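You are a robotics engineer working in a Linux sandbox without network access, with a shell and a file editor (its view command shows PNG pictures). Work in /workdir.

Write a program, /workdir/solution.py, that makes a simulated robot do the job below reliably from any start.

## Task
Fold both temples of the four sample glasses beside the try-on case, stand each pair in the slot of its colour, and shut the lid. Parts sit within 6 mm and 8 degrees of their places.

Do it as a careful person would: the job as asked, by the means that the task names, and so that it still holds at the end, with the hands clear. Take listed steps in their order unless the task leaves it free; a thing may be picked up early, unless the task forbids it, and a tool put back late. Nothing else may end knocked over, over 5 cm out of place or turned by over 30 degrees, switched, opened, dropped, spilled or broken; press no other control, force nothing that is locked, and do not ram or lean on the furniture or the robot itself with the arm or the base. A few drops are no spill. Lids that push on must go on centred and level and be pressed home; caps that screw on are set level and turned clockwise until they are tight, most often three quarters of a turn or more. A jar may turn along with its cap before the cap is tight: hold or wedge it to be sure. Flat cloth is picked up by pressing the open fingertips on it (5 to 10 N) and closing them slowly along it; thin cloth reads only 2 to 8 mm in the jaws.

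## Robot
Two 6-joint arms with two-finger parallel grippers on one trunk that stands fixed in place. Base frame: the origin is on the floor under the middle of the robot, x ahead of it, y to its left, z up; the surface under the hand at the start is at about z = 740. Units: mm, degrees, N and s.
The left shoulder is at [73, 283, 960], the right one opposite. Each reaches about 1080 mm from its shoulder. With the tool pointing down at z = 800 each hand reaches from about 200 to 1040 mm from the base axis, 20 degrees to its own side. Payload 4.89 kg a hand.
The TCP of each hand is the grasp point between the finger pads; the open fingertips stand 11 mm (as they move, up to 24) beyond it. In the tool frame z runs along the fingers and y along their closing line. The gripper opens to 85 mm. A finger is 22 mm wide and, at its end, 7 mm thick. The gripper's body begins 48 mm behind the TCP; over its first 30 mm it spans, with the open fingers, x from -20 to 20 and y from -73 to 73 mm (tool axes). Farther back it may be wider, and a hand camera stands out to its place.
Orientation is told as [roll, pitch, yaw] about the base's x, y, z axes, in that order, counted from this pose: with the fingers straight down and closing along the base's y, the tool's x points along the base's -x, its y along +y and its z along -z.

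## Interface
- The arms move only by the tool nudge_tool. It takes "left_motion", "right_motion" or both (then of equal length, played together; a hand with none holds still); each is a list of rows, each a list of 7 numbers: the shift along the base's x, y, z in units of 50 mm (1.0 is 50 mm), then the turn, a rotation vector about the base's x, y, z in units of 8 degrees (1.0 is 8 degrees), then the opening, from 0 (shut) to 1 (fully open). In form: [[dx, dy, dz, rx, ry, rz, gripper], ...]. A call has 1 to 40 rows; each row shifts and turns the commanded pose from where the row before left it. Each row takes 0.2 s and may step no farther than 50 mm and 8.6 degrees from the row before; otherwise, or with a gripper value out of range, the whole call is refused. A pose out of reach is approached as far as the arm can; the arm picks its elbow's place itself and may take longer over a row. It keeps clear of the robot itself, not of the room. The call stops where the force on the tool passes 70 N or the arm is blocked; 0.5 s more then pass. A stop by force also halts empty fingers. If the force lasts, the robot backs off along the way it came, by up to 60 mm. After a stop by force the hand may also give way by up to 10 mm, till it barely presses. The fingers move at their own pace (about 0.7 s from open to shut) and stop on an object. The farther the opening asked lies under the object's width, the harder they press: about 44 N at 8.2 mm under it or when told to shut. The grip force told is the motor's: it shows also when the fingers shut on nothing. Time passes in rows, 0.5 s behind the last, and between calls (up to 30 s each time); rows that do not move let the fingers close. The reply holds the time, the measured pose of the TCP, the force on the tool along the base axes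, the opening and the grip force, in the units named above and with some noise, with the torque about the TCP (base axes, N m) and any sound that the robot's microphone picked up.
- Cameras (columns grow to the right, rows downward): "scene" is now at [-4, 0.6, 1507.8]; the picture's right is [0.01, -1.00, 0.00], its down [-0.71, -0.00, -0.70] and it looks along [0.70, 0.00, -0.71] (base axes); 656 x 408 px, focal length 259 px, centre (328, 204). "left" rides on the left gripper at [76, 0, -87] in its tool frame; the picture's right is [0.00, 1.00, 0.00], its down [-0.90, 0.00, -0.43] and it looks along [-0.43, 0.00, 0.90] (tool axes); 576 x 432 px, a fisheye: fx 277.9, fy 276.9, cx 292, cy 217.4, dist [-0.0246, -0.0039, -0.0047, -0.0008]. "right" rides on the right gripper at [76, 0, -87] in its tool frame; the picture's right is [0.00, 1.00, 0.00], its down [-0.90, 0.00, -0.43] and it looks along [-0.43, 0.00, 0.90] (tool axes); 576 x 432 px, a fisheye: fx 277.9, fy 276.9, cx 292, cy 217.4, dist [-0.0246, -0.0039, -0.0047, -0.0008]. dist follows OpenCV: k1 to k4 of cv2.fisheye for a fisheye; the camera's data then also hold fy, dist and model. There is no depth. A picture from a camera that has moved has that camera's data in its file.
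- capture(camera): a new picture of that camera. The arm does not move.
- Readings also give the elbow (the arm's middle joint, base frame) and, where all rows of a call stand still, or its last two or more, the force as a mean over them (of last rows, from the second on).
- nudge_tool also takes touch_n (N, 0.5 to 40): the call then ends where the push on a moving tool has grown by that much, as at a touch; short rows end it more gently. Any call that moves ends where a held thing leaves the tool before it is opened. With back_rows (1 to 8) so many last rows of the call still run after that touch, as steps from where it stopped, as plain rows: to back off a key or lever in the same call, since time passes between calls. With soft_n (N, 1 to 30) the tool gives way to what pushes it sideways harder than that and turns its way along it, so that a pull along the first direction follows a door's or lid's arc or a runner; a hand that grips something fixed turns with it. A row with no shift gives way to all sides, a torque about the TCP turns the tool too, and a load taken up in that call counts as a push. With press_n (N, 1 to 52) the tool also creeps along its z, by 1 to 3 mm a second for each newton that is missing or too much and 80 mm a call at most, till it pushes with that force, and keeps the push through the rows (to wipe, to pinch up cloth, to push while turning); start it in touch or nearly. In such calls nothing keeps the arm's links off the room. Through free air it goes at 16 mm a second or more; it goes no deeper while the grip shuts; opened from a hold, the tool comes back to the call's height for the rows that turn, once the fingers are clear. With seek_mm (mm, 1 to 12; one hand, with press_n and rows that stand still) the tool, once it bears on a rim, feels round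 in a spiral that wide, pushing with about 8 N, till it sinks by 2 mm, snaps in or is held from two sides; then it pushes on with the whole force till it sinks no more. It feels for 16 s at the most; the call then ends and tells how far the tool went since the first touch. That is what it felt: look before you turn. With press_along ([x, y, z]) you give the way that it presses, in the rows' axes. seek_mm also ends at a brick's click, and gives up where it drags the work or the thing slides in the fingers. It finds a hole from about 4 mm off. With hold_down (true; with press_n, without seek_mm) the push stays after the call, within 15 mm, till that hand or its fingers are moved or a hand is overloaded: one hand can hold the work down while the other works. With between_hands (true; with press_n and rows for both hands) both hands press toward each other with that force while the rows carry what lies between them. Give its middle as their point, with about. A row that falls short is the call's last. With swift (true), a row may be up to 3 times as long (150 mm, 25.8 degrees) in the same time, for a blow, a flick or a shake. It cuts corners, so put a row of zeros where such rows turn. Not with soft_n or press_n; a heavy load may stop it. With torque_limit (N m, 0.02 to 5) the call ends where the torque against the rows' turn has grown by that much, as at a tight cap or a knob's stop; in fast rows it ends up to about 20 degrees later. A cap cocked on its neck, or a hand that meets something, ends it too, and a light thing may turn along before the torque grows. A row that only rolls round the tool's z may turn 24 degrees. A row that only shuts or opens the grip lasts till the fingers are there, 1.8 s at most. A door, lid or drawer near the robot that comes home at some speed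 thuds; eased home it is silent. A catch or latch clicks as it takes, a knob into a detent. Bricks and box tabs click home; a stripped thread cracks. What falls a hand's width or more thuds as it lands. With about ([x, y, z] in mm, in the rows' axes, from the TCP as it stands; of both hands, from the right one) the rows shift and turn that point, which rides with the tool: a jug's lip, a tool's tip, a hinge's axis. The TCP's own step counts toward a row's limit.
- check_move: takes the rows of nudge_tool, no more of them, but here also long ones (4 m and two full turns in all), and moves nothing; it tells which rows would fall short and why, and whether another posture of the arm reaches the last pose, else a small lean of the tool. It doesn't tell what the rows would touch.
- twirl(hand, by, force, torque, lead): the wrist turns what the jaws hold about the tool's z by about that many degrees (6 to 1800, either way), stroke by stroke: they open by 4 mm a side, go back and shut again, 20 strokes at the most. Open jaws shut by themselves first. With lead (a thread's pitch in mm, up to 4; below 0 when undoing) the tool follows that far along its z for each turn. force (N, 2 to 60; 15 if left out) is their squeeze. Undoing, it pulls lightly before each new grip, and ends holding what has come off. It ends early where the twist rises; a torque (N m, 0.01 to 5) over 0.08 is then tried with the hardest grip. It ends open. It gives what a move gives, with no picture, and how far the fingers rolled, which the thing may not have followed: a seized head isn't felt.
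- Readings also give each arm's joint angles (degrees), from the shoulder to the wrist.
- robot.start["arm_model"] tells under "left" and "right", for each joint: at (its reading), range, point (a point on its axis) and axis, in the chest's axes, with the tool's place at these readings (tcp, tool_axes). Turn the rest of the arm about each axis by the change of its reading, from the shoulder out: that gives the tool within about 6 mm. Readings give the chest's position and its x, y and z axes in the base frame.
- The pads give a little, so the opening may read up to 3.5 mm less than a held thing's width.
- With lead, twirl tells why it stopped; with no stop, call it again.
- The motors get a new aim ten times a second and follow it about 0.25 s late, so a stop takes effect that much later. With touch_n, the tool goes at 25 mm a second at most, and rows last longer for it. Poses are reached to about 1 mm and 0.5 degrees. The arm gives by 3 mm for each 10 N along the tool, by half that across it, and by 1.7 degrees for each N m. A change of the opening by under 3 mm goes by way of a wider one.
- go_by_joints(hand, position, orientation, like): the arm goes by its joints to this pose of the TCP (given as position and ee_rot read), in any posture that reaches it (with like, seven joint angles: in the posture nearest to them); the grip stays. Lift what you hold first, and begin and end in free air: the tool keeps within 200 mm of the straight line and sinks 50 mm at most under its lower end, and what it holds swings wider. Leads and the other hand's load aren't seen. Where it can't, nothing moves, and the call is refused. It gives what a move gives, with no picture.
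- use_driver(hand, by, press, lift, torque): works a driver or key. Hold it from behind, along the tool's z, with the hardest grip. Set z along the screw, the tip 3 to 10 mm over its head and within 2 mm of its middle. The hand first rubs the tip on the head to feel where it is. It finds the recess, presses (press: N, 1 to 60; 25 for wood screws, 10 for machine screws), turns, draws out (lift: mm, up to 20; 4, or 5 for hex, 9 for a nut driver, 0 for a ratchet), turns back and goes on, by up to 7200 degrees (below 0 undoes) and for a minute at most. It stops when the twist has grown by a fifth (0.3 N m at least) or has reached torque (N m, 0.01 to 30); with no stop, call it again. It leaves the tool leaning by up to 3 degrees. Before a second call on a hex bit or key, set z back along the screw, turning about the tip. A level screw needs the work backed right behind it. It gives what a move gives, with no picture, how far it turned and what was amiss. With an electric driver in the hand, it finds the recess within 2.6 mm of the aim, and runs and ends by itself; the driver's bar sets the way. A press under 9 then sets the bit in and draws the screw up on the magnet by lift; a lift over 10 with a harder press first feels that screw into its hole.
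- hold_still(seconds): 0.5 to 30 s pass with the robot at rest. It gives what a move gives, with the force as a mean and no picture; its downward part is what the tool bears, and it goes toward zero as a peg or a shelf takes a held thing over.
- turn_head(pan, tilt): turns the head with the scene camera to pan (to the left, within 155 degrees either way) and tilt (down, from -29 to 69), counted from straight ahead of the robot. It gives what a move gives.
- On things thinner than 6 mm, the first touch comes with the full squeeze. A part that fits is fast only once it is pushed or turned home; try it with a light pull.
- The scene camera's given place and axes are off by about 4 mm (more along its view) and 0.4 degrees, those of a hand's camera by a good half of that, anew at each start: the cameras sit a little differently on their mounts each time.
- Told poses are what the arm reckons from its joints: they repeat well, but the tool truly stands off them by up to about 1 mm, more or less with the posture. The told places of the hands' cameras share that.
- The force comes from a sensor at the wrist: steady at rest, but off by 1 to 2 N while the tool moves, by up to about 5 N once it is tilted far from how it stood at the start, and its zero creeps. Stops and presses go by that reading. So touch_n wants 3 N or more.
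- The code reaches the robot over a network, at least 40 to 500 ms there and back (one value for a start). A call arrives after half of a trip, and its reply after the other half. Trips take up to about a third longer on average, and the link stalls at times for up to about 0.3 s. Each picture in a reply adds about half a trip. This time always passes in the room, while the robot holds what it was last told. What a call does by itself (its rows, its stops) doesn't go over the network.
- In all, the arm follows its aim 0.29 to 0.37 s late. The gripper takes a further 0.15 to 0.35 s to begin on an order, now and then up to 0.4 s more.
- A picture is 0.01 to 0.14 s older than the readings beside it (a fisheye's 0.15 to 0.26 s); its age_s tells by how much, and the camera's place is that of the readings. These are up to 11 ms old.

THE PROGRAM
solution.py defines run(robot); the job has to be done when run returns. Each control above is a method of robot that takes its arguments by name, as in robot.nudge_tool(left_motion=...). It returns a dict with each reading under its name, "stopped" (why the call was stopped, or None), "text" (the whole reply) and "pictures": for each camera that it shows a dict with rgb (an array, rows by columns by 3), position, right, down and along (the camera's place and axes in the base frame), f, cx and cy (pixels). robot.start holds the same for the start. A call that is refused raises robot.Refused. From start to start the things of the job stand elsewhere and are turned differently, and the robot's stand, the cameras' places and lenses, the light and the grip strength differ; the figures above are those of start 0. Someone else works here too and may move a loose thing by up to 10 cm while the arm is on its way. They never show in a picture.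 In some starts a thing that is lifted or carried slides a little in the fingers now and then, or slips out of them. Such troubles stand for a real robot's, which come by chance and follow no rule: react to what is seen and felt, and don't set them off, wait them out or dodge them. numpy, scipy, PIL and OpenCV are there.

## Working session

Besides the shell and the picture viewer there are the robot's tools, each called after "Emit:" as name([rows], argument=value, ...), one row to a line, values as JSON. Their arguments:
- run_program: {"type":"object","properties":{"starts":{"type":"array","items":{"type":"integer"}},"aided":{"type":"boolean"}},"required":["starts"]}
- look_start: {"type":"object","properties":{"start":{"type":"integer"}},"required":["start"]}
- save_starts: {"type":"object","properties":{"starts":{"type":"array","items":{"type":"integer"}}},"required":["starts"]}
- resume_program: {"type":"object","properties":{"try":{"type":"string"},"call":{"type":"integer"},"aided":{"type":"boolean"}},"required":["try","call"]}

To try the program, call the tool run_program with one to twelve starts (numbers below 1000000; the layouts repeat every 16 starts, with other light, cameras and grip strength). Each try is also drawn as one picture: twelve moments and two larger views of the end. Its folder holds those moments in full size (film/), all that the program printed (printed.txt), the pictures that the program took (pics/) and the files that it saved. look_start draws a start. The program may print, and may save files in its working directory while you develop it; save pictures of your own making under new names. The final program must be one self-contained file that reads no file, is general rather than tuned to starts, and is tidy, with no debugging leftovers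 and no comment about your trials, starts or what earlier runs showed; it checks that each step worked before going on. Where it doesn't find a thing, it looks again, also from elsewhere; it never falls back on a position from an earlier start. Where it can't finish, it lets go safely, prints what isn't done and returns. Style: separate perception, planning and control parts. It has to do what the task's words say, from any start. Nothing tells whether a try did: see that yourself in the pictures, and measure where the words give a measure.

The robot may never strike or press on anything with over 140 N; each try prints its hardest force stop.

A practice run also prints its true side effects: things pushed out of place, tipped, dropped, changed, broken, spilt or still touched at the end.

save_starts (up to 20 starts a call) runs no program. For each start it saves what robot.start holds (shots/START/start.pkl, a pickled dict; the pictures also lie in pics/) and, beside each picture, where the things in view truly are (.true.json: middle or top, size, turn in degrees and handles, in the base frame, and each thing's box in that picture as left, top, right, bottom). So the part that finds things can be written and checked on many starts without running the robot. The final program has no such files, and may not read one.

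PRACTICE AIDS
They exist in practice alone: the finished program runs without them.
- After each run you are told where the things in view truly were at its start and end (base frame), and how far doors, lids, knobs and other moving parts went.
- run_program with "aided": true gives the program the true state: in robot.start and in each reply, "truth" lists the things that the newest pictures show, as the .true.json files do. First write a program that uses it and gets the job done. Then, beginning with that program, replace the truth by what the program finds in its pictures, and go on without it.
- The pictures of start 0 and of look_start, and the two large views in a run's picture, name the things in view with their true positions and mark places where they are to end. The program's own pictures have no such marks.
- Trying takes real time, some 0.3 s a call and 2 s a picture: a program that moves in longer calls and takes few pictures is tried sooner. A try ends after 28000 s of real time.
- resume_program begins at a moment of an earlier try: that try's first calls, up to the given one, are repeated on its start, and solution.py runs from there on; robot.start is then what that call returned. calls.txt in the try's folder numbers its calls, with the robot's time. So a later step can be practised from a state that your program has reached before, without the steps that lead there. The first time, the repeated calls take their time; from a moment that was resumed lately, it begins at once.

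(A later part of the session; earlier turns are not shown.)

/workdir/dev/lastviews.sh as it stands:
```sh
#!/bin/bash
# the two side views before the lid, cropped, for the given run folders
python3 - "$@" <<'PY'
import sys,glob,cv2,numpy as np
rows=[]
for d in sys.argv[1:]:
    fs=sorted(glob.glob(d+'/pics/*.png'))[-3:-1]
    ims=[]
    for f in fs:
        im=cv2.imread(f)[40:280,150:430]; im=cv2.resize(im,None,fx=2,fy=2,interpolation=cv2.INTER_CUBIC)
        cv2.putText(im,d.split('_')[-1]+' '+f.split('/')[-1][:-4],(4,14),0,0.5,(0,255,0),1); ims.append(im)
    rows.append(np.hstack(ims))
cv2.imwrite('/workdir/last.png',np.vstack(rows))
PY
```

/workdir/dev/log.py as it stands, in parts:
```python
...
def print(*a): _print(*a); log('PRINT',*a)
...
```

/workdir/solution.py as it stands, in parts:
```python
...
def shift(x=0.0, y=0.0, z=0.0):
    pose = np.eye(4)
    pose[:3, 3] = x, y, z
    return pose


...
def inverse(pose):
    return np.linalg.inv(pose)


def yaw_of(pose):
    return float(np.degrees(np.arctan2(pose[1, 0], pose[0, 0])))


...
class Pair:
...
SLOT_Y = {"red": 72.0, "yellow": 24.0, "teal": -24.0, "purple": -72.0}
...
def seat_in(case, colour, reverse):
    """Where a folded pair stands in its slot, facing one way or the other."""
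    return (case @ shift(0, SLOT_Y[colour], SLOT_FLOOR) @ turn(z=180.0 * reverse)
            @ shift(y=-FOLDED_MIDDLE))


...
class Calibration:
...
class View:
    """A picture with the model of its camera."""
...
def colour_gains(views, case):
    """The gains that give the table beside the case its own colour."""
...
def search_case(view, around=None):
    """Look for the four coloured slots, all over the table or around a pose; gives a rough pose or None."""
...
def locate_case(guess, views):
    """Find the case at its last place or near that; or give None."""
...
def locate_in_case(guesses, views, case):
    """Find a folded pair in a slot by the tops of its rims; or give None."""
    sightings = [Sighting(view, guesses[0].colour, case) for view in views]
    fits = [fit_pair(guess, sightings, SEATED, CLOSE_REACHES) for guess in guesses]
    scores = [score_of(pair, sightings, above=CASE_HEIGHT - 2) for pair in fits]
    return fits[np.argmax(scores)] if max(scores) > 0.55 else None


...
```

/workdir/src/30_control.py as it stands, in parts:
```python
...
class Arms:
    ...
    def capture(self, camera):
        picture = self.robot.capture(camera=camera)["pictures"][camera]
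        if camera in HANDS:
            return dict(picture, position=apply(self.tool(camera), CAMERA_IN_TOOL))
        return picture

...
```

View /workdir/last.png

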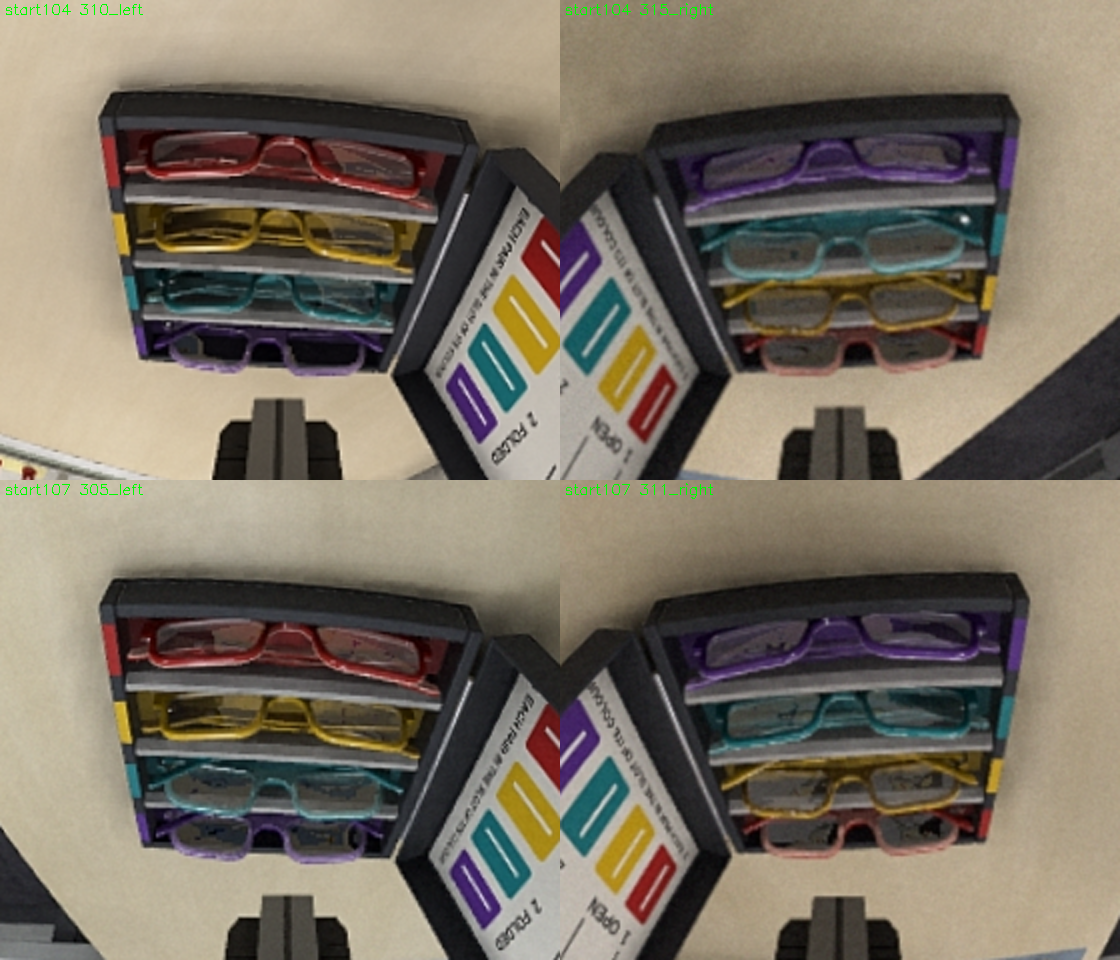

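Emit:
run_program(starts=[108,109,110,111,112,113,114,115])

```text
start 108: the program ran to its end; ended at 538 s after 281 calls; force stops 0; side effects: none; picture: runs/027_start108/film.png
truly, at the start (base frame, mm): try-on case middle [787.0, 13.0, 753.0], turned -105.0 degrees; sample glasses middle [849.0, -184.0, 758.0], turned -164.0 degrees; sample glasses middle [642.0, 205.0, 758.0], turned 14.0 degrees; sample glasses middle [654.0, -145.0, 758.0], turned 178.0 degrees; sample glasses middle [891.0, 182.0, 758.0], turned 3.0 degrees; teal right temple middle [581.0, -213.0, 747.0], turned to 0.0 degrees (shut 0.0, open 89.0); yellow right temple middle [692.0, 292.0, 747.0], turned to 0.0 degrees (shut 0.0, open 89.0); edging block middle [613.0, -400.0, 756.0], turned -90.0 degrees; edging block middle [658.0, -400.0, 756.0], turned -90.0 degrees; yellow left temple middle [557.0, 257.0, 747.0], turned to 0.0 degrees (shut 0.0, open 89.0); teal left temple middle [721.0, -219.0, 747.0], turned to 0.0 degrees (shut 0.0, open 89.0); purple left temple middle [817.0, 249.0, 747.0], turned to 0.0 degrees (shut 0.0, open 89.0); edging block middle [703.0, -400.0, 756.0], turned -90.0 degrees; tinted blank middle [628.0, -477.0, 764.0], turned -55.0 degrees; thumb nut middle [627.0, 485.0, 747.0], turned -90.0 degrees; job ticket middle [745.0, -412.0, 773.0], turned -90.0 degrees
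truly, at the end (base frame, mm): try-on case middle [787.0, 13.0, 753.0], turned -105.0 degrees; sample glasses middle [806.0, 85.0, 763.0], turned 164.0 degrees; sample glasses middle [794.0, 40.0, 763.0], turned 165.0 degrees; sample glasses middle [782.0, -13.0, 763.0], turned -14.0 degrees; sample glasses middle [766.0, -59.0, 763.0], turned -14.0 degrees; edging block middle [613.0, -400.0, 756.0], turned -90.0 degrees; tinted blank middle [628.0, -477.0, 764.0], turned -55.0 degrees; thumb nut middle [627.0, 485.0, 747.0], turned -90.0 degrees; tinted blank middle [713.0, -477.0, 764.0], turned -115.0 degrees; job ticket middle [745.0, -412.0, 773.0], turned -90.0 degrees; telescope bridge middle [664.0, 565.0, 753.0], turned -90.0 degrees; blank board middle [723.0, -443.0, 750.0], turned -90.0 degrees; marker arm middle [649.0, 655.0, 750.0], turned -90.0 degrees; tinted blank middle [798.0, -477.0, 764.0], turned -30.0 degrees; job ticket middle [815.0, -412.0, 773.0], turned -90.0 degrees
truly, parts that move: teal right temple turns from 0 (shut) to 89 (open) degrees: 0 at the start, 0 to 89 on the way, 89 at the end; yellow right temple turns from 0 (shut) to 89 (open) degrees: 0 at the start, 0 to 85.2 on the way, 85.2 at the end; yellow left temple turns from 0 (shut) to 89 (open) degrees: 0 at the start, 0 to 89 on the way, 89 at the end; teal left temple turns from 0 (shut) to 89 (open) degrees: 0 at the start, 0 to 85.2 on the way, 85.2 at the end; purple left temple turns from 0 (shut) to 89 (open) degrees: 0 at the start, 0 to 85.2 on the way, 85.2 at the end; purple right temple turns from 0 (shut) to 89 (open) degrees: 0 at the start, 0 to 89 on the way, 89 at the end; try-on case lid turns from 0 (shut) to 112 (open) degrees: 112 at the start,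 -0 to 112 on the way, -0 at the end; red right temple turns from 0 (shut) to 89 (open) degrees: 0 at the start, 0 to 85.2 on the way, 85.2 at the end
All four pairs are stored and the lid is shut.

start 109: the program ran to its end; ended at 575 s after 310 calls; force stops 0; side effects: none; picture: runs/027_start109/film.png
truly, at the start (base frame, mm): try-on case middle [626.0, 63.0, 753.0], turned -114.0 degrees; sample glasses middle [753.0, -132.0, 758.0], turned -160.0 degrees; sample glasses middle [550.0, 235.0, 758.0], turned -7.0 degrees; sample glasses middle [583.0, -136.0, 758.0], turned 175.0 degrees; sample glasses middle [848.0, 141.0, 758.0], turned -16.0 degrees; yellow left temple middle [489.0, 314.0, 747.0], turned to 0.0 degrees (shut 0.0, open 89.0); yellow right temple middle [628.0, 297.0, 747.0], turned to 0.0 degrees (shut 0.0, open 89.0); red right temple middle [712.0, -223.0, 747.0], turned to 0.0 degrees (shut 0.0, open 89.0); teal left temple middle [647.0, -213.0, 747.0], turned to -0.0 degrees (shut 0.0, open 89.0); job ticket middle [715.0, -412.0, 773.0], turned -90.0 degrees; job ticket middle [750.0, -412.0, 773.0], turned -90.0 degrees; job ticket middle [645.0, -412.0, 773.0], turned -90.0 degrees; try-on case lid middle [755.0, 5.0, 842.0], turned to 112.0 degrees (shut 0.0, open 112.0); red left temple middle [843.0, -175.0, 747.0], turned to 0.0 degrees (shut 0.0, open 89.0); edging block middle [603.0, -400.0, 756.0], turned -90.0 degrees; thumb nut middle [527.0, 485.0, 747.0], turned -90.0 degrees
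truly, at the end (base frame, mm): try-on case middle [626.0, 63.0, 753.0], turned -114.0 degrees; tinted blank middle [528.0, -477.0, 764.0], turned -55.0 degrees; edging block middle [513.0, -400.0, 756.0], turned -90.0 degrees; edging block middle [558.0, -400.0, 756.0], turned -90.0 degrees; thumb nut middle [527.0, 485.0, 747.0], turned -90.0 degrees; edging block middle [603.0, -400.0, 756.0], turned -90.0 degrees; tinted blank middle [613.0, -477.0, 764.0], turned -115.0 degrees; job ticket middle [645.0, -412.0, 773.0], turned -90.0 degrees; blank board middle [623.0, -443.0, 750.0], turned -90.0 degrees; telescope bridge middle [564.0, 565.0, 753.0], turned -90.0 degrees; tinted blank middle [698.0, -477.0, 764.0], turned -30.0 degrees; job ticket middle [715.0, -412.0, 773.0], turned -90.0 degrees; marker arm middle [549.0, 655.0, 750.0], turned -90.0 degrees; eye shade middle [697.0, 500.0, 747.0], turned -90.0 degrees; job ticket middle [750.0, -412.0, 773.0], turned -90.0 degrees; eyepiece middle [702.0, 575.0, 756.0], turned -90.0 degrees
truly, parts that move: yellow left temple turns from 0 (shut) to 89 (open) degrees: 0 at the start, 0 to 85.2 on the way, 85.2 at the end; yellow right temple turns from 0 (shut) to 89 (open) degrees: 0 at the start, 0 to 89 on the way, 89 at the end; red right temple turns from 0 (shut) to 89 (open) degrees: 0 at the start, 0 to 85.2 on the way, 85.2 at the end; teal left temple turns from 0 (shut) to 89 (open) degrees: -0 at the start, -0 to 85.2 on the way, 85.2 at the end; try-on case lid turns from 0 (shut) to 112 (open) degrees: 112 at the start, -0 to 112 on the way, -0 at the end; red left temple turns from 0 (shut) to 89 (open) degrees: 0 at the start, 0 to 89 on the way, 89 at the end; purple left temple turns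 from 0 (shut) to 89 (open) degrees: 0 at the start, 0 to 85.2 on the way, 85.2 at the end; purple right temple turns from 0 (shut) to 89 (open) degrees: 0 at the start, 0 to 89 on the way, 89 at the end
All four pairs are stored and the lid is shut.

start 110: the program ran to its end; ended at 534 s after 284 calls; force stops 0; side effects: none; picture: runs/027_start110/film.png
truly, at the start (base frame, mm): try-on case middle [736.0, -43.0, 753.0], turned -108.0 degrees; sample glasses middle [800.0, -265.0, 758.0], turned -150.0 degrees; sample glasses middle [607.0, 123.0, 758.0], turned -4.0 degrees; sample glasses middle [643.0, -219.0, 758.0], turned 178.0 degrees; sample glasses middle [791.0, 126.0, 758.0], turned -9.0 degrees; teal right temple middle [571.0, -288.0, 747.0], turned to 0.0 degrees (shut 0.0, open 89.0); edging block middle [563.0, -500.0, 756.0], turned -90.0 degrees; yellow left temple middle [543.0, 199.0, 747.0], turned to 0.0 degrees (shut 0.0, open 89.0); edging block middle [608.0, -500.0, 756.0], turned -90.0 degrees; teal left temple middle [711.0, -292.0, 747.0], turned to 0.0 degrees (shut 0.0, open 89.0); edging block middle [653.0, -500.0, 756.0], turned -90.0 degrees; yellow right temple middle [682.0, 189.0, 747.0], turned to 0.0 degrees (shut 0.0, open 89.0); job ticket middle [695.0, -512.0, 773.0], turned -90.0 degrees; tinted blank middle [578.0, -577.0, 764.0], turned -55.0 degrees; thumb nut middle [577.0, 385.0, 747.0], turned -90.0 degrees; red right temple middle [775.0, -362.0, 747.0], turned to -0.0 degrees (shut 0.0, open 89.0)
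truly, at the end (base frame, mm): try-on case middle [736.0, -43.0, 753.0], turned -108.0 degrees; sample glasses middle [759.0, 28.0, 763.0], turned 162.0 degrees; sample glasses middle [743.0, -24.0, 763.0], turned -18.0 degrees; sample glasses middle [730.0, -64.0, 763.0], turned 162.0 degrees; sample glasses middle [714.0, -114.0, 763.0], turned -18.0 degrees; edging block middle [563.0, -500.0, 756.0], turned -90.0 degrees; thumb nut middle [577.0, 385.0, 747.0], turned -90.0 degrees; edging block middle [608.0, -500.0, 756.0], turned -90.0 degrees; tinted blank middle [578.0, -577.0, 764.0], turned -55.0 degrees; telescope bridge middle [614.0, 465.0, 753.0], turned -90.0 degrees; marker arm middle [599.0, 555.0, 750.0], turned -90.0 degrees; edging block middle [653.0, -500.0, 756.0], turned -90.0 degrees; job ticket middle [695.0, -512.0, 773.0], turned -90.0 degrees; tinted blank middle [663.0, -577.0, 764.0], turned -115.0 degrees; blank board middle [673.0, -543.0, 750.0], turned -90.0 degrees; eyepiece middle [752.0, 475.0, 756.0], turned -90.0 degrees
truly, parts that move: teal right temple turns from 0 (shut) to 89 (open) degrees: 0 at the start, 0 to 85.2 on the way, 85.1 at the end; yellow left temple turns from 0 (shut) to 89 (open) degrees: 0 at the start, 0 to 85.2 on the way, 85.2 at the end; teal left temple turns from 0 (shut) to 89 (open) degrees: 0 at the start, 0 to 89 on the way, 89 at the end; yellow right temple turns from 0 (shut) to 89 (open) degrees: 0 at the start, 0 to 89 on the way, 89 at the end; red right temple turns from 0 (shut) to 89 (open) degrees: -0 at the start, -0 to 85.2 on the way, 85.2 at the end; purple right temple turns from 0 (shut) to 89 (open) degrees: 0 at the start, 0 to 89 on the way, 89 at the end; purple left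 temple turns from 0 (shut) to 89 (open) degrees: 0 at the start, 0 to 85.2 on the way, 85.2 at the end; try-on case lid turns from 0 (shut) to 112 (open) degrees: 112 at the start, -0 to 112 on the way, -0 at the end
All four pairs are stored and the lid is shut.

start 111: the program ran to its end; ended at 549 s after 321 calls; force stops 0; side effects: none; picture: runs/027_start111/film.png
truly, at the start (base frame, mm): try-on case middle [705.0, -73.0, 753.0], turned -86.0 degrees; sample glasses middle [863.0, -336.0, 758.0], turned -150.0 degrees; sample glasses middle [645.0, 120.0, 758.0], turned -37.0 degrees; sample glasses middle [673.0, -255.0, 758.0], turned 163.0 degrees; sample glasses middle [911.0, 88.0, 758.0], turned 11.0 degrees; yellow left temple middle [631.0, 219.0, 747.0], turned to -0.0 degrees (shut 0.0, open 89.0); yellow right temple middle [743.0, 136.0, 747.0], turned to -0.0 degrees (shut 0.0, open 89.0); thumb nut middle [627.0, 385.0, 747.0], turned -90.0 degrees; teal right temple middle [585.0, -303.0, 747.0], turned to 0.0 degrees (shut 0.0, open 89.0); purple left temple middle [829.0, 146.0, 747.0], turned to 0.0 degrees (shut 0.0, open 89.0); eye shade middle [797.0, 400.0, 747.0], turned -90.0 degrees; teal left temple middle [719.0, -344.0, 747.0], turned to 0.0 degrees (shut 0.0, open 89.0); telescope bridge middle [664.0, 465.0, 753.0], turned -90.0 degrees; edging block middle [613.0, -500.0, 756.0], turned -90.0 degrees; edging block middle [658.0, -500.0, 756.0], turned -90.0 degrees; eyepiece middle [802.0, 475.0, 756.0], turned -90.0 degrees
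truly, at the end (base frame, mm): try-on case middle [705.0, -73.0, 753.0], turned -86.0 degrees; sample glasses middle [699.0, 2.0, 763.0], turned -176.0 degrees; sample glasses middle [704.0, -51.0, 763.0], turned 5.0 degrees; sample glasses middle [708.0, -100.0, 763.0], turned 6.0 degrees; sample glasses middle [711.0, -148.0, 763.0], turned 5.0 degrees; edging block middle [613.0, -500.0, 756.0], turned -90.0 degrees; thumb nut middle [627.0, 385.0, 747.0], turned -90.0 degrees; edging block middle [658.0, -500.0, 756.0], turned -90.0 degrees; tinted blank middle [628.0, -577.0, 764.0], turned -55.0 degrees; marker arm middle [649.0, 555.0, 750.0], turned -90.0 degrees; telescope bridge middle [664.0, 465.0, 753.0], turned -90.0 degrees; edging block middle [703.0, -500.0, 756.0], turned -90.0 degrees; job ticket middle [745.0, -512.0, 773.0], turned -90.0 degrees; tinted blank middle [713.0, -577.0, 764.0], turned -115.0 degrees; blank board middle [723.0, -543.0, 750.0], turned -90.0 degrees; eyepiece middle [802.0, 475.0, 756.0], turned -90.0 degrees
truly, parts that move: yellow left temple turns from 0 (shut) to 89 (open) degrees: -0 at the start, -0 to 85.2 on the way, 85.2 at the end; yellow right temple turns from 0 (shut) to 89 (open) degrees: -0 at the start, -0 to 89 on the way, 89 at the end; teal right temple turns from 0 (shut) to 89 (open) degrees: 0 at the start, 0 to 89 on the way, 89 at the end; purple left temple turns from 0 (shut) to 89 (open) degrees: 0 at the start, 0 to 89 on the way, 89 at the end; teal left temple turns from 0 (shut) to 89 (open) degrees: 0 at the start, 0 to 85.2 on the way, 85.2 at the end; try-on case lid turns from 0 (shut) to 112 (open) degrees: 112 at the start, -0 to 112 on the way, -0 at the end; purple right temple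 turns from 0 (shut) to 89 (open) degrees: 0 at the start, 0 to 85.2 on the way, 85.2 at the end; red left temple turns from 0 (shut) to 89 (open) degrees: 0 at the start, 0 to 89 on the way, 89 at the end
All four pairs are stored and the lid is shut.

start 112: the program ran to its end; ended at 497 s after 280 calls; force stops 0; side effects: none; picture: runs/027_start112/film.png
truly, at the start (base frame, mm): try-on case middle [791.0, 64.0, 753.0], turned -79.0 degrees; sample glasses middle [876.0, -120.0, 758.0], turned 166.0 degrees; sample glasses middle [686.0, 278.0, 758.0], turned 19.0 degrees; sample glasses middle [655.0, -142.0, 758.0], turned 142.0 degrees; sample glasses middle [888.0, 237.0, 758.0], turned 7.0 degrees; teal left temple middle [665.0, -242.0, 747.0], turned to 0.0 degrees (shut 0.0, open 89.0); red right temple middle [790.0, -172.0, 747.0], turned to 0.0 degrees (shut 0.0, open 89.0); teal right temple middle [555.0, -155.0, 747.0], turned to 0.0 degrees (shut 0.0, open 89.0); job ticket middle [745.0, -412.0, 773.0], turned -90.0 degrees; edging block middle [703.0, -400.0, 756.0], turned -90.0 degrees; edging block middle [658.0, -400.0, 756.0], turned -90.0 degrees; edging block middle [613.0, -400.0, 756.0], turned -90.0 degrees; job ticket middle [815.0, -412.0, 773.0], turned -90.0 degrees; yellow right temple middle [729.0, 369.0, 747.0], turned to 0.0 degrees (shut 0.0, open 89.0); thumb nut middle [627.0, 485.0, 747.0], turned -90.0 degrees; red left temple middle [926.0, -206.0, 747.0], turned to 0.0 degrees (shut 0.0, open 89.0)
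truly, at the end (base frame, mm): try-on case middle [791.0, 64.0, 753.0], turned -79.0 degrees; edging block middle [613.0, -400.0, 756.0], turned -90.0 degrees; tinted blank middle [628.0, -477.0, 764.0], turned -55.0 degrees; thumb nut middle [627.0, 485.0, 747.0], turned -90.0 degrees; edging block middle [658.0, -400.0, 756.0], turned -90.0 degrees; edging block middle [703.0, -400.0, 756.0], turned -90.0 degrees; tinted blank middle [713.0, -477.0, 764.0], turned -115.0 degrees; job ticket middle [745.0, -412.0, 773.0], turned -90.0 degrees; telescope bridge middle [664.0, 565.0, 753.0], turned -90.0 degrees; blank board middle [723.0, -443.0, 750.0], turned -90.0 degrees; marker arm middle [649.0, 655.0, 750.0], turned -90.0 degrees; tinted blank middle [798.0, -477.0, 764.0], turned -30.0 degrees; job ticket middle [815.0, -412.0, 773.0], turned -90.0 degrees
truly, parts that move: teal left temple turns from 0 (shut) to 89 (open) degrees: 0 at the start, 0 to 85.2 on the way, 85.2 at the end; red right temple turns from 0 (shut) to 89 (open) degrees: 0 at the start, 0 to 85.2 on the way, 85.2 at the end; teal right temple turns from 0 (shut) to 89 (open) degrees: 0 at the start, 0 to 89 on the way, 89 at the end; yellow right temple turns from 0 (shut) to 89 (open) degrees: 0 at the start, 0 to 85.2 on the way, 85.2 at the end; red left temple turns from 0 (shut) to 89 (open) degrees: 0 at the start, 0 to 89 on the way, 89 at the end; try-on case lid turns from 0 (shut) to 112 (open) degrees: 112 at the start, -0 to 112 on the way, -0 at the end; purple left temple turns from 0 (shut) to 89 (open) degrees: 0 at the start, 0 to 85.2 on the way, 85.2 at the end; purple right temple turns from 0 (shut) to 89 (open) degrees: 0 at the start, 0 to 89 on the way, 89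 at the end
All four pairs are stored and the lid is shut.

start 113: the program ran to its end; ended at 561 s after 311 calls; force stops 0; side effects: none; picture: runs/027_start113/film.png
truly, at the start (base frame, mm): try-on case middle [680.0, 58.0, 753.0], turned -73.0 degrees; sample glasses middle [831.0, -146.0, 758.0], turned -155.0 degrees; sample glasses middle [591.0, 273.0, 758.0], turned -35.0 degrees; sample glasses middle [606.0, -160.0, 758.0], turned -163.0 degrees; sample glasses middle [862.0, 206.0, 758.0], turned 0.0 degrees; teal right temple middle [561.0, -250.0, 747.0], turned to 0.0 degrees (shut 0.0, open 89.0); teal left temple middle [694.0, -208.0, 747.0], turned to 0.0 degrees (shut 0.0, open 89.0); yellow left temple middle [574.0, 371.0, 747.0], turned to -0.0 degrees (shut 0.0, open 89.0); yellow right temple middle [689.0, 291.0, 747.0], turned to -0.0 degrees (shut 0.0, open 89.0); thumb nut middle [577.0, 485.0, 747.0], turned -90.0 degrees; edging block middle [563.0, -400.0, 756.0], turned -90.0 degrees; edging block middle [608.0, -400.0, 756.0], turned -90.0 degrees; red right temple middle [797.0, -240.0, 747.0], turned to 0.0 degrees (shut 0.0, open 89.0); edging block middle [653.0, -400.0, 756.0], turned -90.0 degrees; try-on case lid middle [816.0, 99.0, 842.0], turned to 112.0 degrees (shut 0.0, open 112.0); job ticket middle [695.0, -412.0, 773.0], turned -90.0 degrees
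truly, at the end (base frame, mm): try-on case middle [680.0, 58.0, 753.0], turned -73.0 degrees; edging block middle [563.0, -400.0, 756.0], turned -90.0 degrees; tinted blank middle [578.0, -477.0, 764.0], turned -55.0 degrees; thumb nut middle [577.0, 485.0, 747.0], turned -90.0 degrees; edging block middle [608.0, -400.0, 756.0], turned -90.0 degrees; edging block middle [653.0, -400.0, 756.0], turned -90.0 degrees; tinted blank middle [663.0, -477.0, 764.0], turned -115.0 degrees; job ticket middle [695.0, -412.0, 773.0], turned -90.0 degrees; blank board middle [673.0, -443.0, 750.0], turned -90.0 degrees; telescope bridge middle [614.0, 565.0, 753.0], turned -90.0 degrees; marker arm middle [599.0, 655.0, 750.0], turned -90.0 degrees; tinted blank middle [748.0, -477.0, 764.0], turned -30.0 degrees; job ticket middle [765.0, -412.0, 773.0], turned -90.0 degrees; eye shade middle [747.0, 500.0, 747.0], turned -90.0 degrees; eyepiece middle [752.0, 575.0, 756.0], turned -90.0 degrees; job ticket middle [800.0, -412.0, 773.0], turned -90.0 degrees
truly, parts that move: teal right temple turns from 0 (shut) to 89 (open) degrees: 0 at the start, 0 to 85.2 on the way, 85.2 at the end; teal left temple turns from 0 (shut) to 89 (open) degrees: 0 at the start, 0 to 89 on the way, 89 at the end; yellow left temple turns from 0 (shut) to 89 (open) degrees: -0 at the start, -0 to 89 on the way, 89 at the end; yellow right temple turns from 0 (shut) to 89 (open) degrees: -0 at the start, -0 to 85.2 on the way, 85.2 at the end; red right temple turns from 0 (shut) to 89 (open) degrees: 0 at the start, 0 to 85.2 on the way, 85.2 at the end; try-on case lid turns from 0 (shut) to 112 (open) degrees: 112 at the start, -0 to 112 on the way, -0 at the end; purple left temple turns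 from 0 (shut) to 89 (open) degrees: 0 at the start, 0 to 85.2 on the way, 85 at the end; purple right temple turns from 0 (shut) to 89 (open) degrees: 0 at the start, 0 to 89 on the way, 88.9 at the end
All four pairs are stored and the lid is shut.

start 114: the program ran to its end; ended at 654 s after 313 calls; force stops 0; side effects: none; picture: runs/027_start114/film.png
truly, at the start (base frame, mm): try-on case middle [763.0, -143.0, 753.0], turned -109.0 degrees; sample glasses middle [829.0, -340.0, 758.0], turned -177.0 degrees; sample glasses middle [655.0, 5.0, 758.0], turned -1.0 degrees; sample glasses middle [649.0, -337.0, 758.0], turned 171.0 degrees; sample glasses middle [799.0, 90.0, 758.0], turned -20.0 degrees; teal right temple middle [569.0, -397.0, 747.0], turned to 0.0 degrees (shut 0.0, open 89.0); edging block middle [613.0, -550.0, 756.0], turned -90.0 degrees; teal left temple middle [707.0, -419.0, 747.0], turned to 0.0 degrees (shut 0.0, open 89.0); edging block middle [658.0, -550.0, 756.0], turned -90.0 degrees; edging block middle [703.0, -550.0, 756.0], turned -90.0 degrees; red right temple middle [763.0, -416.0, 747.0], turned to 0.0 degrees (shut 0.0, open 89.0); job ticket middle [745.0, -562.0, 773.0], turned -90.0 degrees; tinted blank middle [628.0, -627.0, 764.0], turned -55.0 degrees; yellow left temple middle [586.0, 77.0, 747.0], turned to -0.0 degrees (shut 0.0, open 89.0); blank board middle [723.0, -593.0, 750.0], turned -90.0 degrees; tinted blank middle [713.0, -627.0, 764.0], turned -115.0 degrees
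truly, at the end (base frame, mm): try-on case middle [763.0, -143.0, 753.0], turned -109.0 degrees; sample glasses middle [787.0, -73.0, 763.0], turned 161.0 degrees; sample glasses middle [771.0, -118.0, 763.0], turned 161.0 degrees; sample glasses middle [757.0, -164.0, 763.0], turned 161.0 degrees; sample glasses middle [740.0, -210.0, 763.0], turned 161.0 degrees; edging block middle [613.0, -550.0, 756.0], turned -90.0 degrees; thumb nut middle [627.0, 335.0, 747.0], turned -90.0 degrees; marker arm middle [649.0, 505.0, 750.0], turned -90.0 degrees; edging block middle [658.0, -550.0, 756.0], turned -90.0 degrees; telescope bridge middle [664.0, 415.0, 753.0], turned -90.0 degrees; tinted blank middle [628.0, -627.0, 764.0], turned -55.0 degrees; edging block middle [703.0, -550.0, 756.0], turned -90.0 degrees; job ticket middle [745.0, -562.0, 773.0], turned -90.0 degrees; tinted blank middle [713.0, -627.0, 764.0], turned -115.0 degrees; blank board middle [723.0, -593.0, 750.0], turned -90.0 degrees; eyepiece middle [802.0, 425.0, 756.0], turned -90.0 degrees
truly, parts that move: teal right temple turns from 0 (shut) to 89 (open) degrees: 0 at the start, 0 to 85.2 on the way, 85.2 at the end; teal left temple turns from 0 (shut) to 89 (open) degrees: 0 at the start, 0 to 89 on the way, 89 at the end; red right temple turns from 0 (shut) to 89 (open) degrees: 0 at the start, 0 to 85.2 on the way, 85.1 at the end; yellow left temple turns from 0 (shut) to 89 (open) degrees: -0 at the start, -0 to 89 on the way, 89 at the end; purple right temple turns from 0 (shut) to 89 (open) degrees: 0 at the start, 0 to 85.2 on the way, 85.2 at the end; yellow right temple turns from 0 (shut) to 89 (open) degrees: -0 at the start, -0 to 85.2 on the way, 85.2 at the end; purple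 left temple turns from 0 (shut) to 89 (open) degrees: 0 at the start, 0 to 89 on the way, 89 at the end; try-on case lid turns from 0 (shut) to 112 (open) degrees: 112 at the start, -0 to 112 on the way, -0 at the end
Trouble: the left hand was stopped: stopped in row 13 (left hand): the held thing left the tool; the commanded pose is now the measured one.
All four pairs are stored and the lid is shut.

start 115: the program ran to its end; ended at 637 s after 285 calls; force stops 0; side effects: none; picture: runs/027_start115/film.png
truly, at the start (base frame, mm): try-on case middle [819.0, -23.0, 753.0], turned -110.0 degrees; sample glasses middle [891.0, -205.0, 758.0], turned 174.0 degrees; sample glasses middle [699.0, 168.0, 758.0], turned 22.0 degrees; sample glasses middle [718.0, -281.0, 758.0], turned 147.0 degrees; sample glasses middle [918.0, 167.0, 758.0], turned -5.0 degrees; teal right temple middle [620.0, -304.0, 747.0], turned to 0.0 degrees (shut 0.0, open 89.0); yellow left temple middle [607.0, 208.0, 747.0], turned to 0.0 degrees (shut 0.0, open 89.0); yellow right temple middle [737.0, 260.0, 747.0], turned to 0.0 degrees (shut 0.0, open 89.0); teal left temple middle [738.0, -379.0, 747.0], turned to 0.0 degrees (shut 0.0, open 89.0); red right temple middle [815.0, -269.0, 747.0], turned to 0.0 degrees (shut 0.0, open 89.0); thumb nut middle [677.0, 385.0, 747.0], turned -90.0 degrees; edging block middle [663.0, -500.0, 756.0], turned -90.0 degrees; edging block middle [708.0, -500.0, 756.0], turned -90.0 degrees; purple left temple middle [854.0, 243.0, 747.0], turned to 0.0 degrees (shut 0.0, open 89.0); edging block middle [753.0, -500.0, 756.0], turned -90.0 degrees; try-on case lid middle [953.0, -71.0, 842.0], turned to 112.0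 degrees (shut 0.0, open 112.0)
truly, at the end (base frame, mm): try-on case middle [819.0, -23.0, 753.0], turned -110.0 degrees; sample glasses middle [844.0, 47.0, 763.0], turned 160.0 degrees; sample glasses middle [828.0, 2.0, 763.0], turned 160.0 degrees; sample glasses middle [810.0, -49.0, 763.0], turned -20.0 degrees; sample glasses middle [793.0, -93.0, 763.0], turned -19.0 degrees; edging block middle [663.0, -500.0, 756.0], turned -90.0 degrees; thumb nut middle [677.0, 385.0, 747.0], turned -90.0 degrees; tinted blank middle [678.0, -577.0, 764.0], turned -55.0 degrees; edging block middle [708.0, -500.0, 756.0], turned -90.0 degrees; marker arm middle [699.0, 555.0, 750.0], turned -90.0 degrees; telescope bridge middle [714.0, 465.0, 753.0], turned -90.0 degrees; tinted blank middle [763.0, -577.0, 764.0], turned -115.0 degrees; job ticket middle [795.0, -512.0, 773.0], turned -90.0 degrees; blank board middle [773.0, -543.0, 750.0], turned -90.0 degrees
truly, parts that move: teal right temple turns from 0 (shut) to 89 (open) degrees: 0 at the start, 0 to 89 on the way, 89 at the end; yellow left temple turns from 0 (shut) to 89 (open) degrees: 0 at the start, 0 to 89 on the way, 89 at the end; yellow right temple turns from 0 (shut) to 89 (open) degrees: 0 at the start, 0 to 85.2 on the way, 85.2 at the end; teal left temple turns from 0 (shut) to 89 (open) degrees: 0 at the start, 0 to 85.2 on the way, 85.2 at the end; red right temple turns from 0 (shut) to 89 (open) degrees: 0 at the start, 0 to 85.2 on the way, 85.2 at the end; purple left temple turns from 0 (shut) to 89 (open) degrees: 0 at the start, 0 to 85.2 on the way, 85.2 at the end; try-on case lid turns from 0 (shut) to 112 (open) degrees: 112 at the start, -0 to 112 on the way, -0 at the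 end; purple right temple turns from 0 (shut) to 89 (open) degrees: 0 at the start, 0 to 89 on the way, 89 at the end
All four pairs are stored and the lid is shut.
```

```bash
cd /workdir; dev/lastviews.sh runs/027_start109 runs/027_start112 runs/027_start113; ls runs/027_start109 | head; cat > dev/seat.py <<'EOF'
# seating measured from the last two side views of each run (case and pairs fitted in the same picture)
import sys,glob,json,re,cv2,numpy as np
sys.path.insert(0,'/workdir')
import solution as S
def load(f):
    p=json.load(open(f[:-4]+'.json')); p['rgb']=cv2.imread(f)[...,::-1].copy(); return p
for d in sys.argv[1:]:
    fs=sorted(glob.glob(d+'/pics/*.png')); P=[load(f) for f in fs[-3:-1]]
    rough=S.search_case(S.View(load([f for f in fs if 'scene' in f][0])))
    out={c:[] for c in S.COLOURS}
    for p in P:
        v=S.View(p,S.Calibration(gains=S.colour_gains([S.View(p)],rough)))
        case=S.locate_case(rough,[v])
        if case is None: continue
        for c in S.COLOURS:
            G=[S.Pair(c,S.seat_in(case,c,r)@S.shift(y=3.5),(89,85.2)) for r in(False,True)]
            f=S.locate_in_case(G,[v],case)
            if f:
                r=S.inverse(case)@f.pose
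                out[c].append((r[0,3],r[1,3]-S.SLOT_Y[c],(S.yaw_of(r)+90)%180-90))
    print(d.split('/')[-1],{c:np.round(np.mean(o,0),1).tolist() if o else None for c,o in out.items()})
EOF
python3 dev/seat.py runs/026_* runs/027_*
```

```text
calls.txt
film
film.png
pics
printed.txt
solution.py
026_start100 {'red': [0.1, -1.6, 2.5], 'yellow': [-1.4, -7.1, -0.1], 'teal': [1.3, -4.4, 1.1], 'purple': [-1.4, -2.4, -0.0]}
026_start101 {'red': [-1.7, 0.4, -0.3], 'yellow': [-0.9, 3.7, -0.5], 'teal': [-2.0, 5.7, 0.2], 'purple': [-1.9, 2.5, -0.3]}
026_start102 {'red': [-1.5, -2.3, 0.3], 'yellow': [-2.6, -7.5, 0.3], 'teal': [-0.2, -3.5, 0.2], 'purple': [0.7, -0.2, 2.2]}
026_start103 {'red': [-1.4, -2.3, 2.5], 'yellow': [-0.7, -3.5, 0.2], 'teal': [-2.6, 5.7, -0.1], 'purple': [1.4, -0.6, 2.3]}
026_start104 {'red': [-1.6, 0.8, -0.4], 'yellow': [-1.5, 6.3, -0.4], 'teal': [-1.0, 6.2, -0.2], 'purple': [2.1, -0.5, 1.8]}
026_start105 {'red': [-0.1, 1.4, 0.4], 'yellow': [0.7, 3.7, -0.5], 'teal': [-0.6, 6.5, 0.4], 'purple': [2.0, 0.3, 2.0]}
026_start106 {'red': [-0.2, 2.8, 0.1], 'yellow': [-0.4, -6.7, -0.0], 'teal': [-1.5, 6.1, 0.3], 'purple': [1.7, -1.0, 2.3]}
026_start107 {'red': [-0.1, 2.9, 0.0], 'yellow': [1.7, 5.3, 0.3], 'teal': [0.8, -4.0, 0.5], 'purple': [2.8, -2.6, 2.5]}
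027_start108 {'red': [0.8, 2.2, -0.7], 'yellow': [-1.2, 5.1, -0.0], 'teal': [0.4, -0.8, 1.2], 'purple': [0.8, 1.3, 1.9]}
027_start109 {'red': [0.7, 2.8, -0.3], 'yellow': [0.3, -5.6, 0.2], 'teal': [0.0, -6.6, 0.5], 'purple': [1.2, -0.4, 2.3]}
027_start110 {'red': [0.6, 1.3, -0.9], 'yellow': [0.5, -8.4, -0.2], 'teal': [-0.2, 1.3, -0.1], 'purple': [2.4, -1.5, 2.0]}
027_start111 {'red': [0.0, 0.4, -0.5], 'yellow': [-0.2, -6.7, 0.2], 'teal': [1.6, -4.5, 1.6], 'purple': [-0.2, -3.9, 0.5]}
027_start112 {'red': [-0.2, 0.8, -0.4], 'yellow': [-0.4, 5.2, -0.7], 'teal': [-0.4, -4.7, 1.0], 'purple': [1.3, -0.4, 2.6]}
027_start113 {'red': [-1.0, -0.6, -0.5], 'yellow': [0.2, 4.3, -0.4], 'teal': [-1.3, 5.3, -0.5], 'purple': [3.5, -1.4, 2.5]}
027_start114 {'red': [0.5, 2.3, -0.2], 'yellow': [-1.0, 6.3, -0.1], 'teal': [0.5, 2.6, -0.3], 'purple': [-0.0, 0.8, 0.1]}
027_start115 {'red': [0.4, 2.0, -0.0], 'yellow': [0.1, 4.2, -0.0], 'teal': [0.5, -2.8, 1.4], 'purple': [1.9, -0.6, 2.6]}
```

View /workdir/last.png

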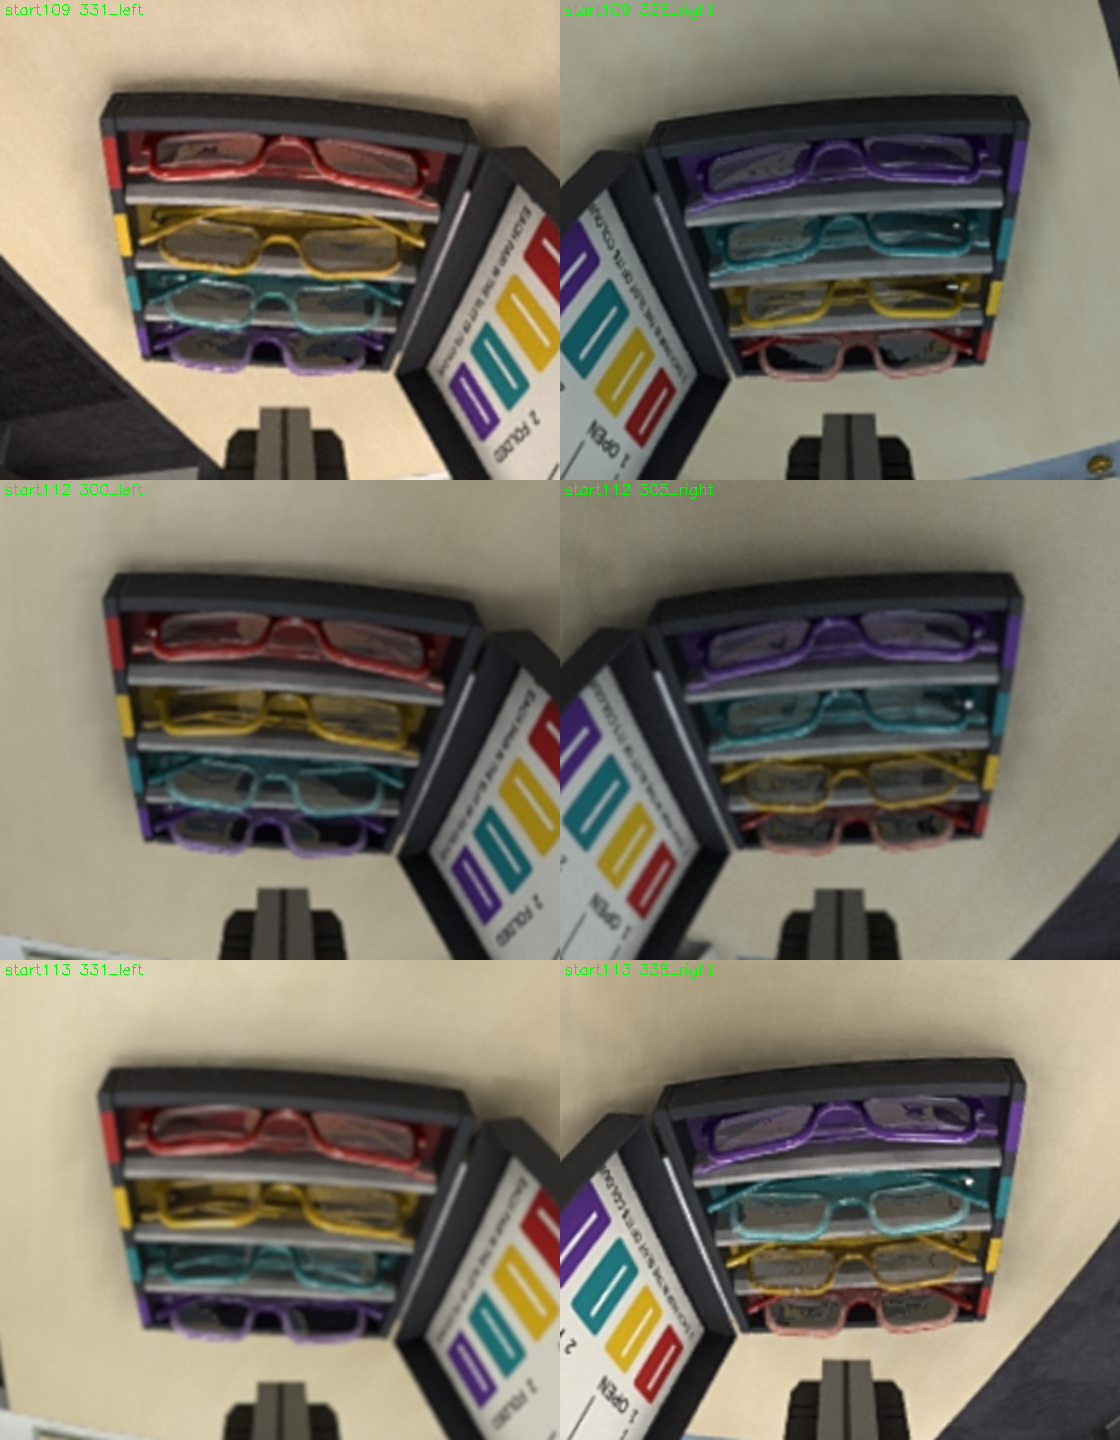

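```bash
cd /workdir && python3 - <<'EOF'
import numpy as np
R={100:((607,-75,-88),[(606,-6,2),(606,-55,2),(609,-103,2),(608,-150,1)]),
101:((669,-33,-43),[(614,17,-134),(649,-14,-133),(684,-48,-133),(719,-81,-133)]),
102:((689,33,-107),[(708,100,-17),(693,53,-16),(681,7,-17),(666,-39,-16)]),
103:((694,-10,-93),[(697,59,-2),(695,12,-3),(691,-31,177),(688,-84,-2)]),
105:((788,-79,-97),[(796,-5,173),(792,-52,173),(786,-99,174),(780,-153,-6)]),
106:((734,-53,-83),[(725,22,-173),(732,-32,8),(737,-74,-173),(744,-127,8)]),
108:((787,13,-105),[(806,85,164),(794,40,165),(782,-13,-14),(766,-59,-14)]),
110:((736,-43,-108),[(759,28,162),(743,-24,-18),(730,-64,162),(714,-114,-18)]),
111:((705,-73,-86),[(699,2,-176),(704,-51,5),(708,-100,6),(711,-148,5)]),
114:((763,-143,-109),[(787,-73,161),(771,-118,161),(757,-164,161),(740,-210,161)]),
115:((819,-23,-110),[(844,47,160),(828,2,160),(810,-49,-20),(793,-93,-19)])}
for s,((x,y,a),G) in R.items():
    h=np.radians(a+90); c,n=np.cos(h),np.sin(h)
    o=[(c*(gx-x)+n*(gy-y),-n*(gx-x)+c*(gy-y)-m,(ga-a)%180-90) for (gx,gy,ga),m in zip(G,(72,24,-24,-72))]
    print(s,[round(float(np.hypot(*v[:2])),1) for v in o],[v[2] for v in o])
EOF
for s in 026_start104 026_start107 027_start109 027_start112 027_start113; do echo $s $(grep capture runs/$s/calls.txt | tail -2 | head -1); done
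cat > solution.py <<'EOF'
import numpy as np
def run(robot):
    T=robot.capture(camera="right")["truth"]
    C=[t for t in T if t['name']=='try-on case'][0]; h=np.radians(C['yaw']+90); c,n=np.cos(h),np.sin(h)
    for g in T:
        if g['name']=='sample glasses':
            d=np.array(g['centre'])-C['centre']
            print('SEAT',round(c*d[0]+n*d[1],1),round(-n*d[0]+c*d[1],1),g['centre'][2],round((g['yaw']-C['yaw'])%180-90,1))
EOF
```

```text
100 [3.3, 4.0, 4.2, 3.4] [0, 0, 0, -1]
101 [2.5, 3.6, 2.9, 2.9] [-1, 0, 0, 0]
102 [2.8, 4.2, 3.2, 3.7] [0, 1, 0, 1]
103 [3.0, 2.0, 3.4, 3.1] [1, 0, 0, 1]
105 [2.7, 3.4, 3.9, 2.7] [0, 0, 1, 1]
106 [3.5, 3.0, 2.8, 2.8] [0, 1, 0, 1]
108 [2.5, 3.9, 3.1, 3.4] [-1, 0, 1, 1]
110 [2.6, 3.8, 2.3, 2.5] [0, 0, 0, 0]
111 [3.3, 2.1, 3.3, 3.3] [0, 1, 2, 1]
114 [2.0, 2.3, 2.5, 1.2] [0, 0, 0, 0]
115 [2.4, 2.6, 3.5, 2.7] [0, 0, 0, 1]
026_start104 279 458.8 s capture
026_start107 272 514.2 s capture
027_start109 298 534.7 s capture
027_start112 268 456.6 s capture
027_start113 299 522.2 s capture
```

Emit:
resume_program(try="026_start104", call=279, aided=true)

```text
start 104: the program ran to its end; ended at 459 s after 1 calls; force stops 0; side effects: none; picture: runs/028_start104/film.png
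truly, at the start (base frame, mm): try-on case middle [670.0, 56.0, 753.0], turned -63.0 degrees; sample glasses middle [846.0, -125.0, 758.0], turned 170.0 degrees; sample glasses middle [578.0, 261.0, 758.0], turned 33.0 degrees; sample glasses middle [688.0, -183.0, 758.0], turned 174.0 degrees; sample glasses middle [731.0, 281.0, 758.0], turned 9.0 degrees; teal right temple middle [611.0, -246.0, 747.0], turned to 0.1 degrees (shut 0.0, open 89.0); edging block middle [513.0, -400.0, 756.0], turned -90.0 degrees; edging block middle [558.0, -400.0, 756.0], turned -90.0 degrees; yellow right temple middle [598.0, 359.0, 747.0], turned to 0.0 degrees (shut 0.0, open 89.0); edging block middle [603.0, -400.0, 756.0], turned -90.0 degrees; purple left temple middle [651.0, 340.0, 747.0], turned to 0.0 degrees (shut 0.0, open 89.0); job ticket middle [645.0, -412.0, 773.0], turned -90.0 degrees; yellow left temple middle [481.0, 283.0, 747.0], turned to 0.0 degrees (shut 0.0, open 89.0); teal left temple middle [750.0, -262.0, 747.0], turned to -0.0 degrees (shut 0.0, open 89.0); red right temple middle [765.0, -183.0, 747.0], turned to 0.4 degrees (shut 0.0, open 89.0); try-on case lid middle [797.0, 121.0, 842.0], turned to 112.0 degrees (shut 0.0, open 112.0)
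truly, at the end (base frame, mm): try-on case middle [670.0, 56.0, 753.0], turned -63.0 degrees; sample glasses middle [635.0, 122.0, 763.0], turned -153.0 degrees; sample glasses middle [657.0, 81.0, 763.0], turned -153.0 degrees; sample glasses middle [679.0, 38.0, 763.0], turned -153.0 degrees; sample glasses middle [705.0, -10.0, 763.0], turned 27.0 degrees; purple right temple middle [702.0, 0.0, 752.0], turned to 89.0 degrees (shut 0.0, open 89.0); purple left temple middle [696.0, 2.0, 752.0], turned to 85.2 degrees (shut 0.0, open 89.0); teal right temple middle [684.0, 24.0, 752.0], turned to 85.2 degrees (shut 0.0, open 89.0); teal left temple middle [686.0, 29.0, 752.0], turned to 89.0 degrees (shut 0.0, open 89.0); try-on case lid middle [797.0, 121.0, 842.0], turned to 112.0 degrees (shut 0.0, open 112.0); yellow right temple middle [662.0, 67.0, 752.0], turned to 85.2 degrees (shut 0.0, open 89.0); yellow left temple middle [664.0, 73.0, 752.0], turned to 89.0 degrees (shut 0.0, open 89.0); red right temple middle [639.0, 108.0, 752.0], turned to 85.2 degrees (shut 0.0, open 89.0); red left temple middle [641.0, 113.0, 752.0], turned to 89.0 degrees (shut 0.0, open 89.0); thumb nut middle [527.0, 485.0, 747.0], turned -90.0 degrees; telescope bridge middle [564.0, 565.0, 753.0], turned -90.0 degrees
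truly, parts that move: teal right temple turns from 0 (shut) to 89 (open) degrees: 0.1 at the start, 0.1 to 85.2 on the way, 85.2 at the end; yellow right temple turns from 0 (shut) to 89 (open) degrees: 0 at the start, 0 to 85.2 on the way, 85.2 at the end; purple left temple turns from 0 (shut) to 89 (open) degrees: 0 at the start, 0 to 85.2 on the way, 85.2 at the end; yellow left temple turns from 0 (shut) to 89 (open) degrees: 0 at the start, 0 to 89 on the way, 89 at the end; teal left temple turns from 0 (shut) to 89 (open) degrees: -0 at the start, -0 to 89 on the way, 89 at the end; red right temple turns from 0 (shut) to 89 (open) degrees: 0.4 at the start, 0.4 to 85.2 on the way, 85.2 at the end; try-on case lid turns from 0 (shut) to 112 (open) degrees: 112 at the start, 112 to 112 on the way, 112 at the end; purple right temple turns from 0 (shut) to 89 (open) degrees: 0 at the start, 0 to 89 on the way, 89 at the end
SEAT -1.2 74.7 763.0 0.0
SEAT -0.2 28.2 763.0 0.0
SEAT -0.2 -20.1 763.0 0.0
SEAT 1.2 -74.7 763.0 0.0
```

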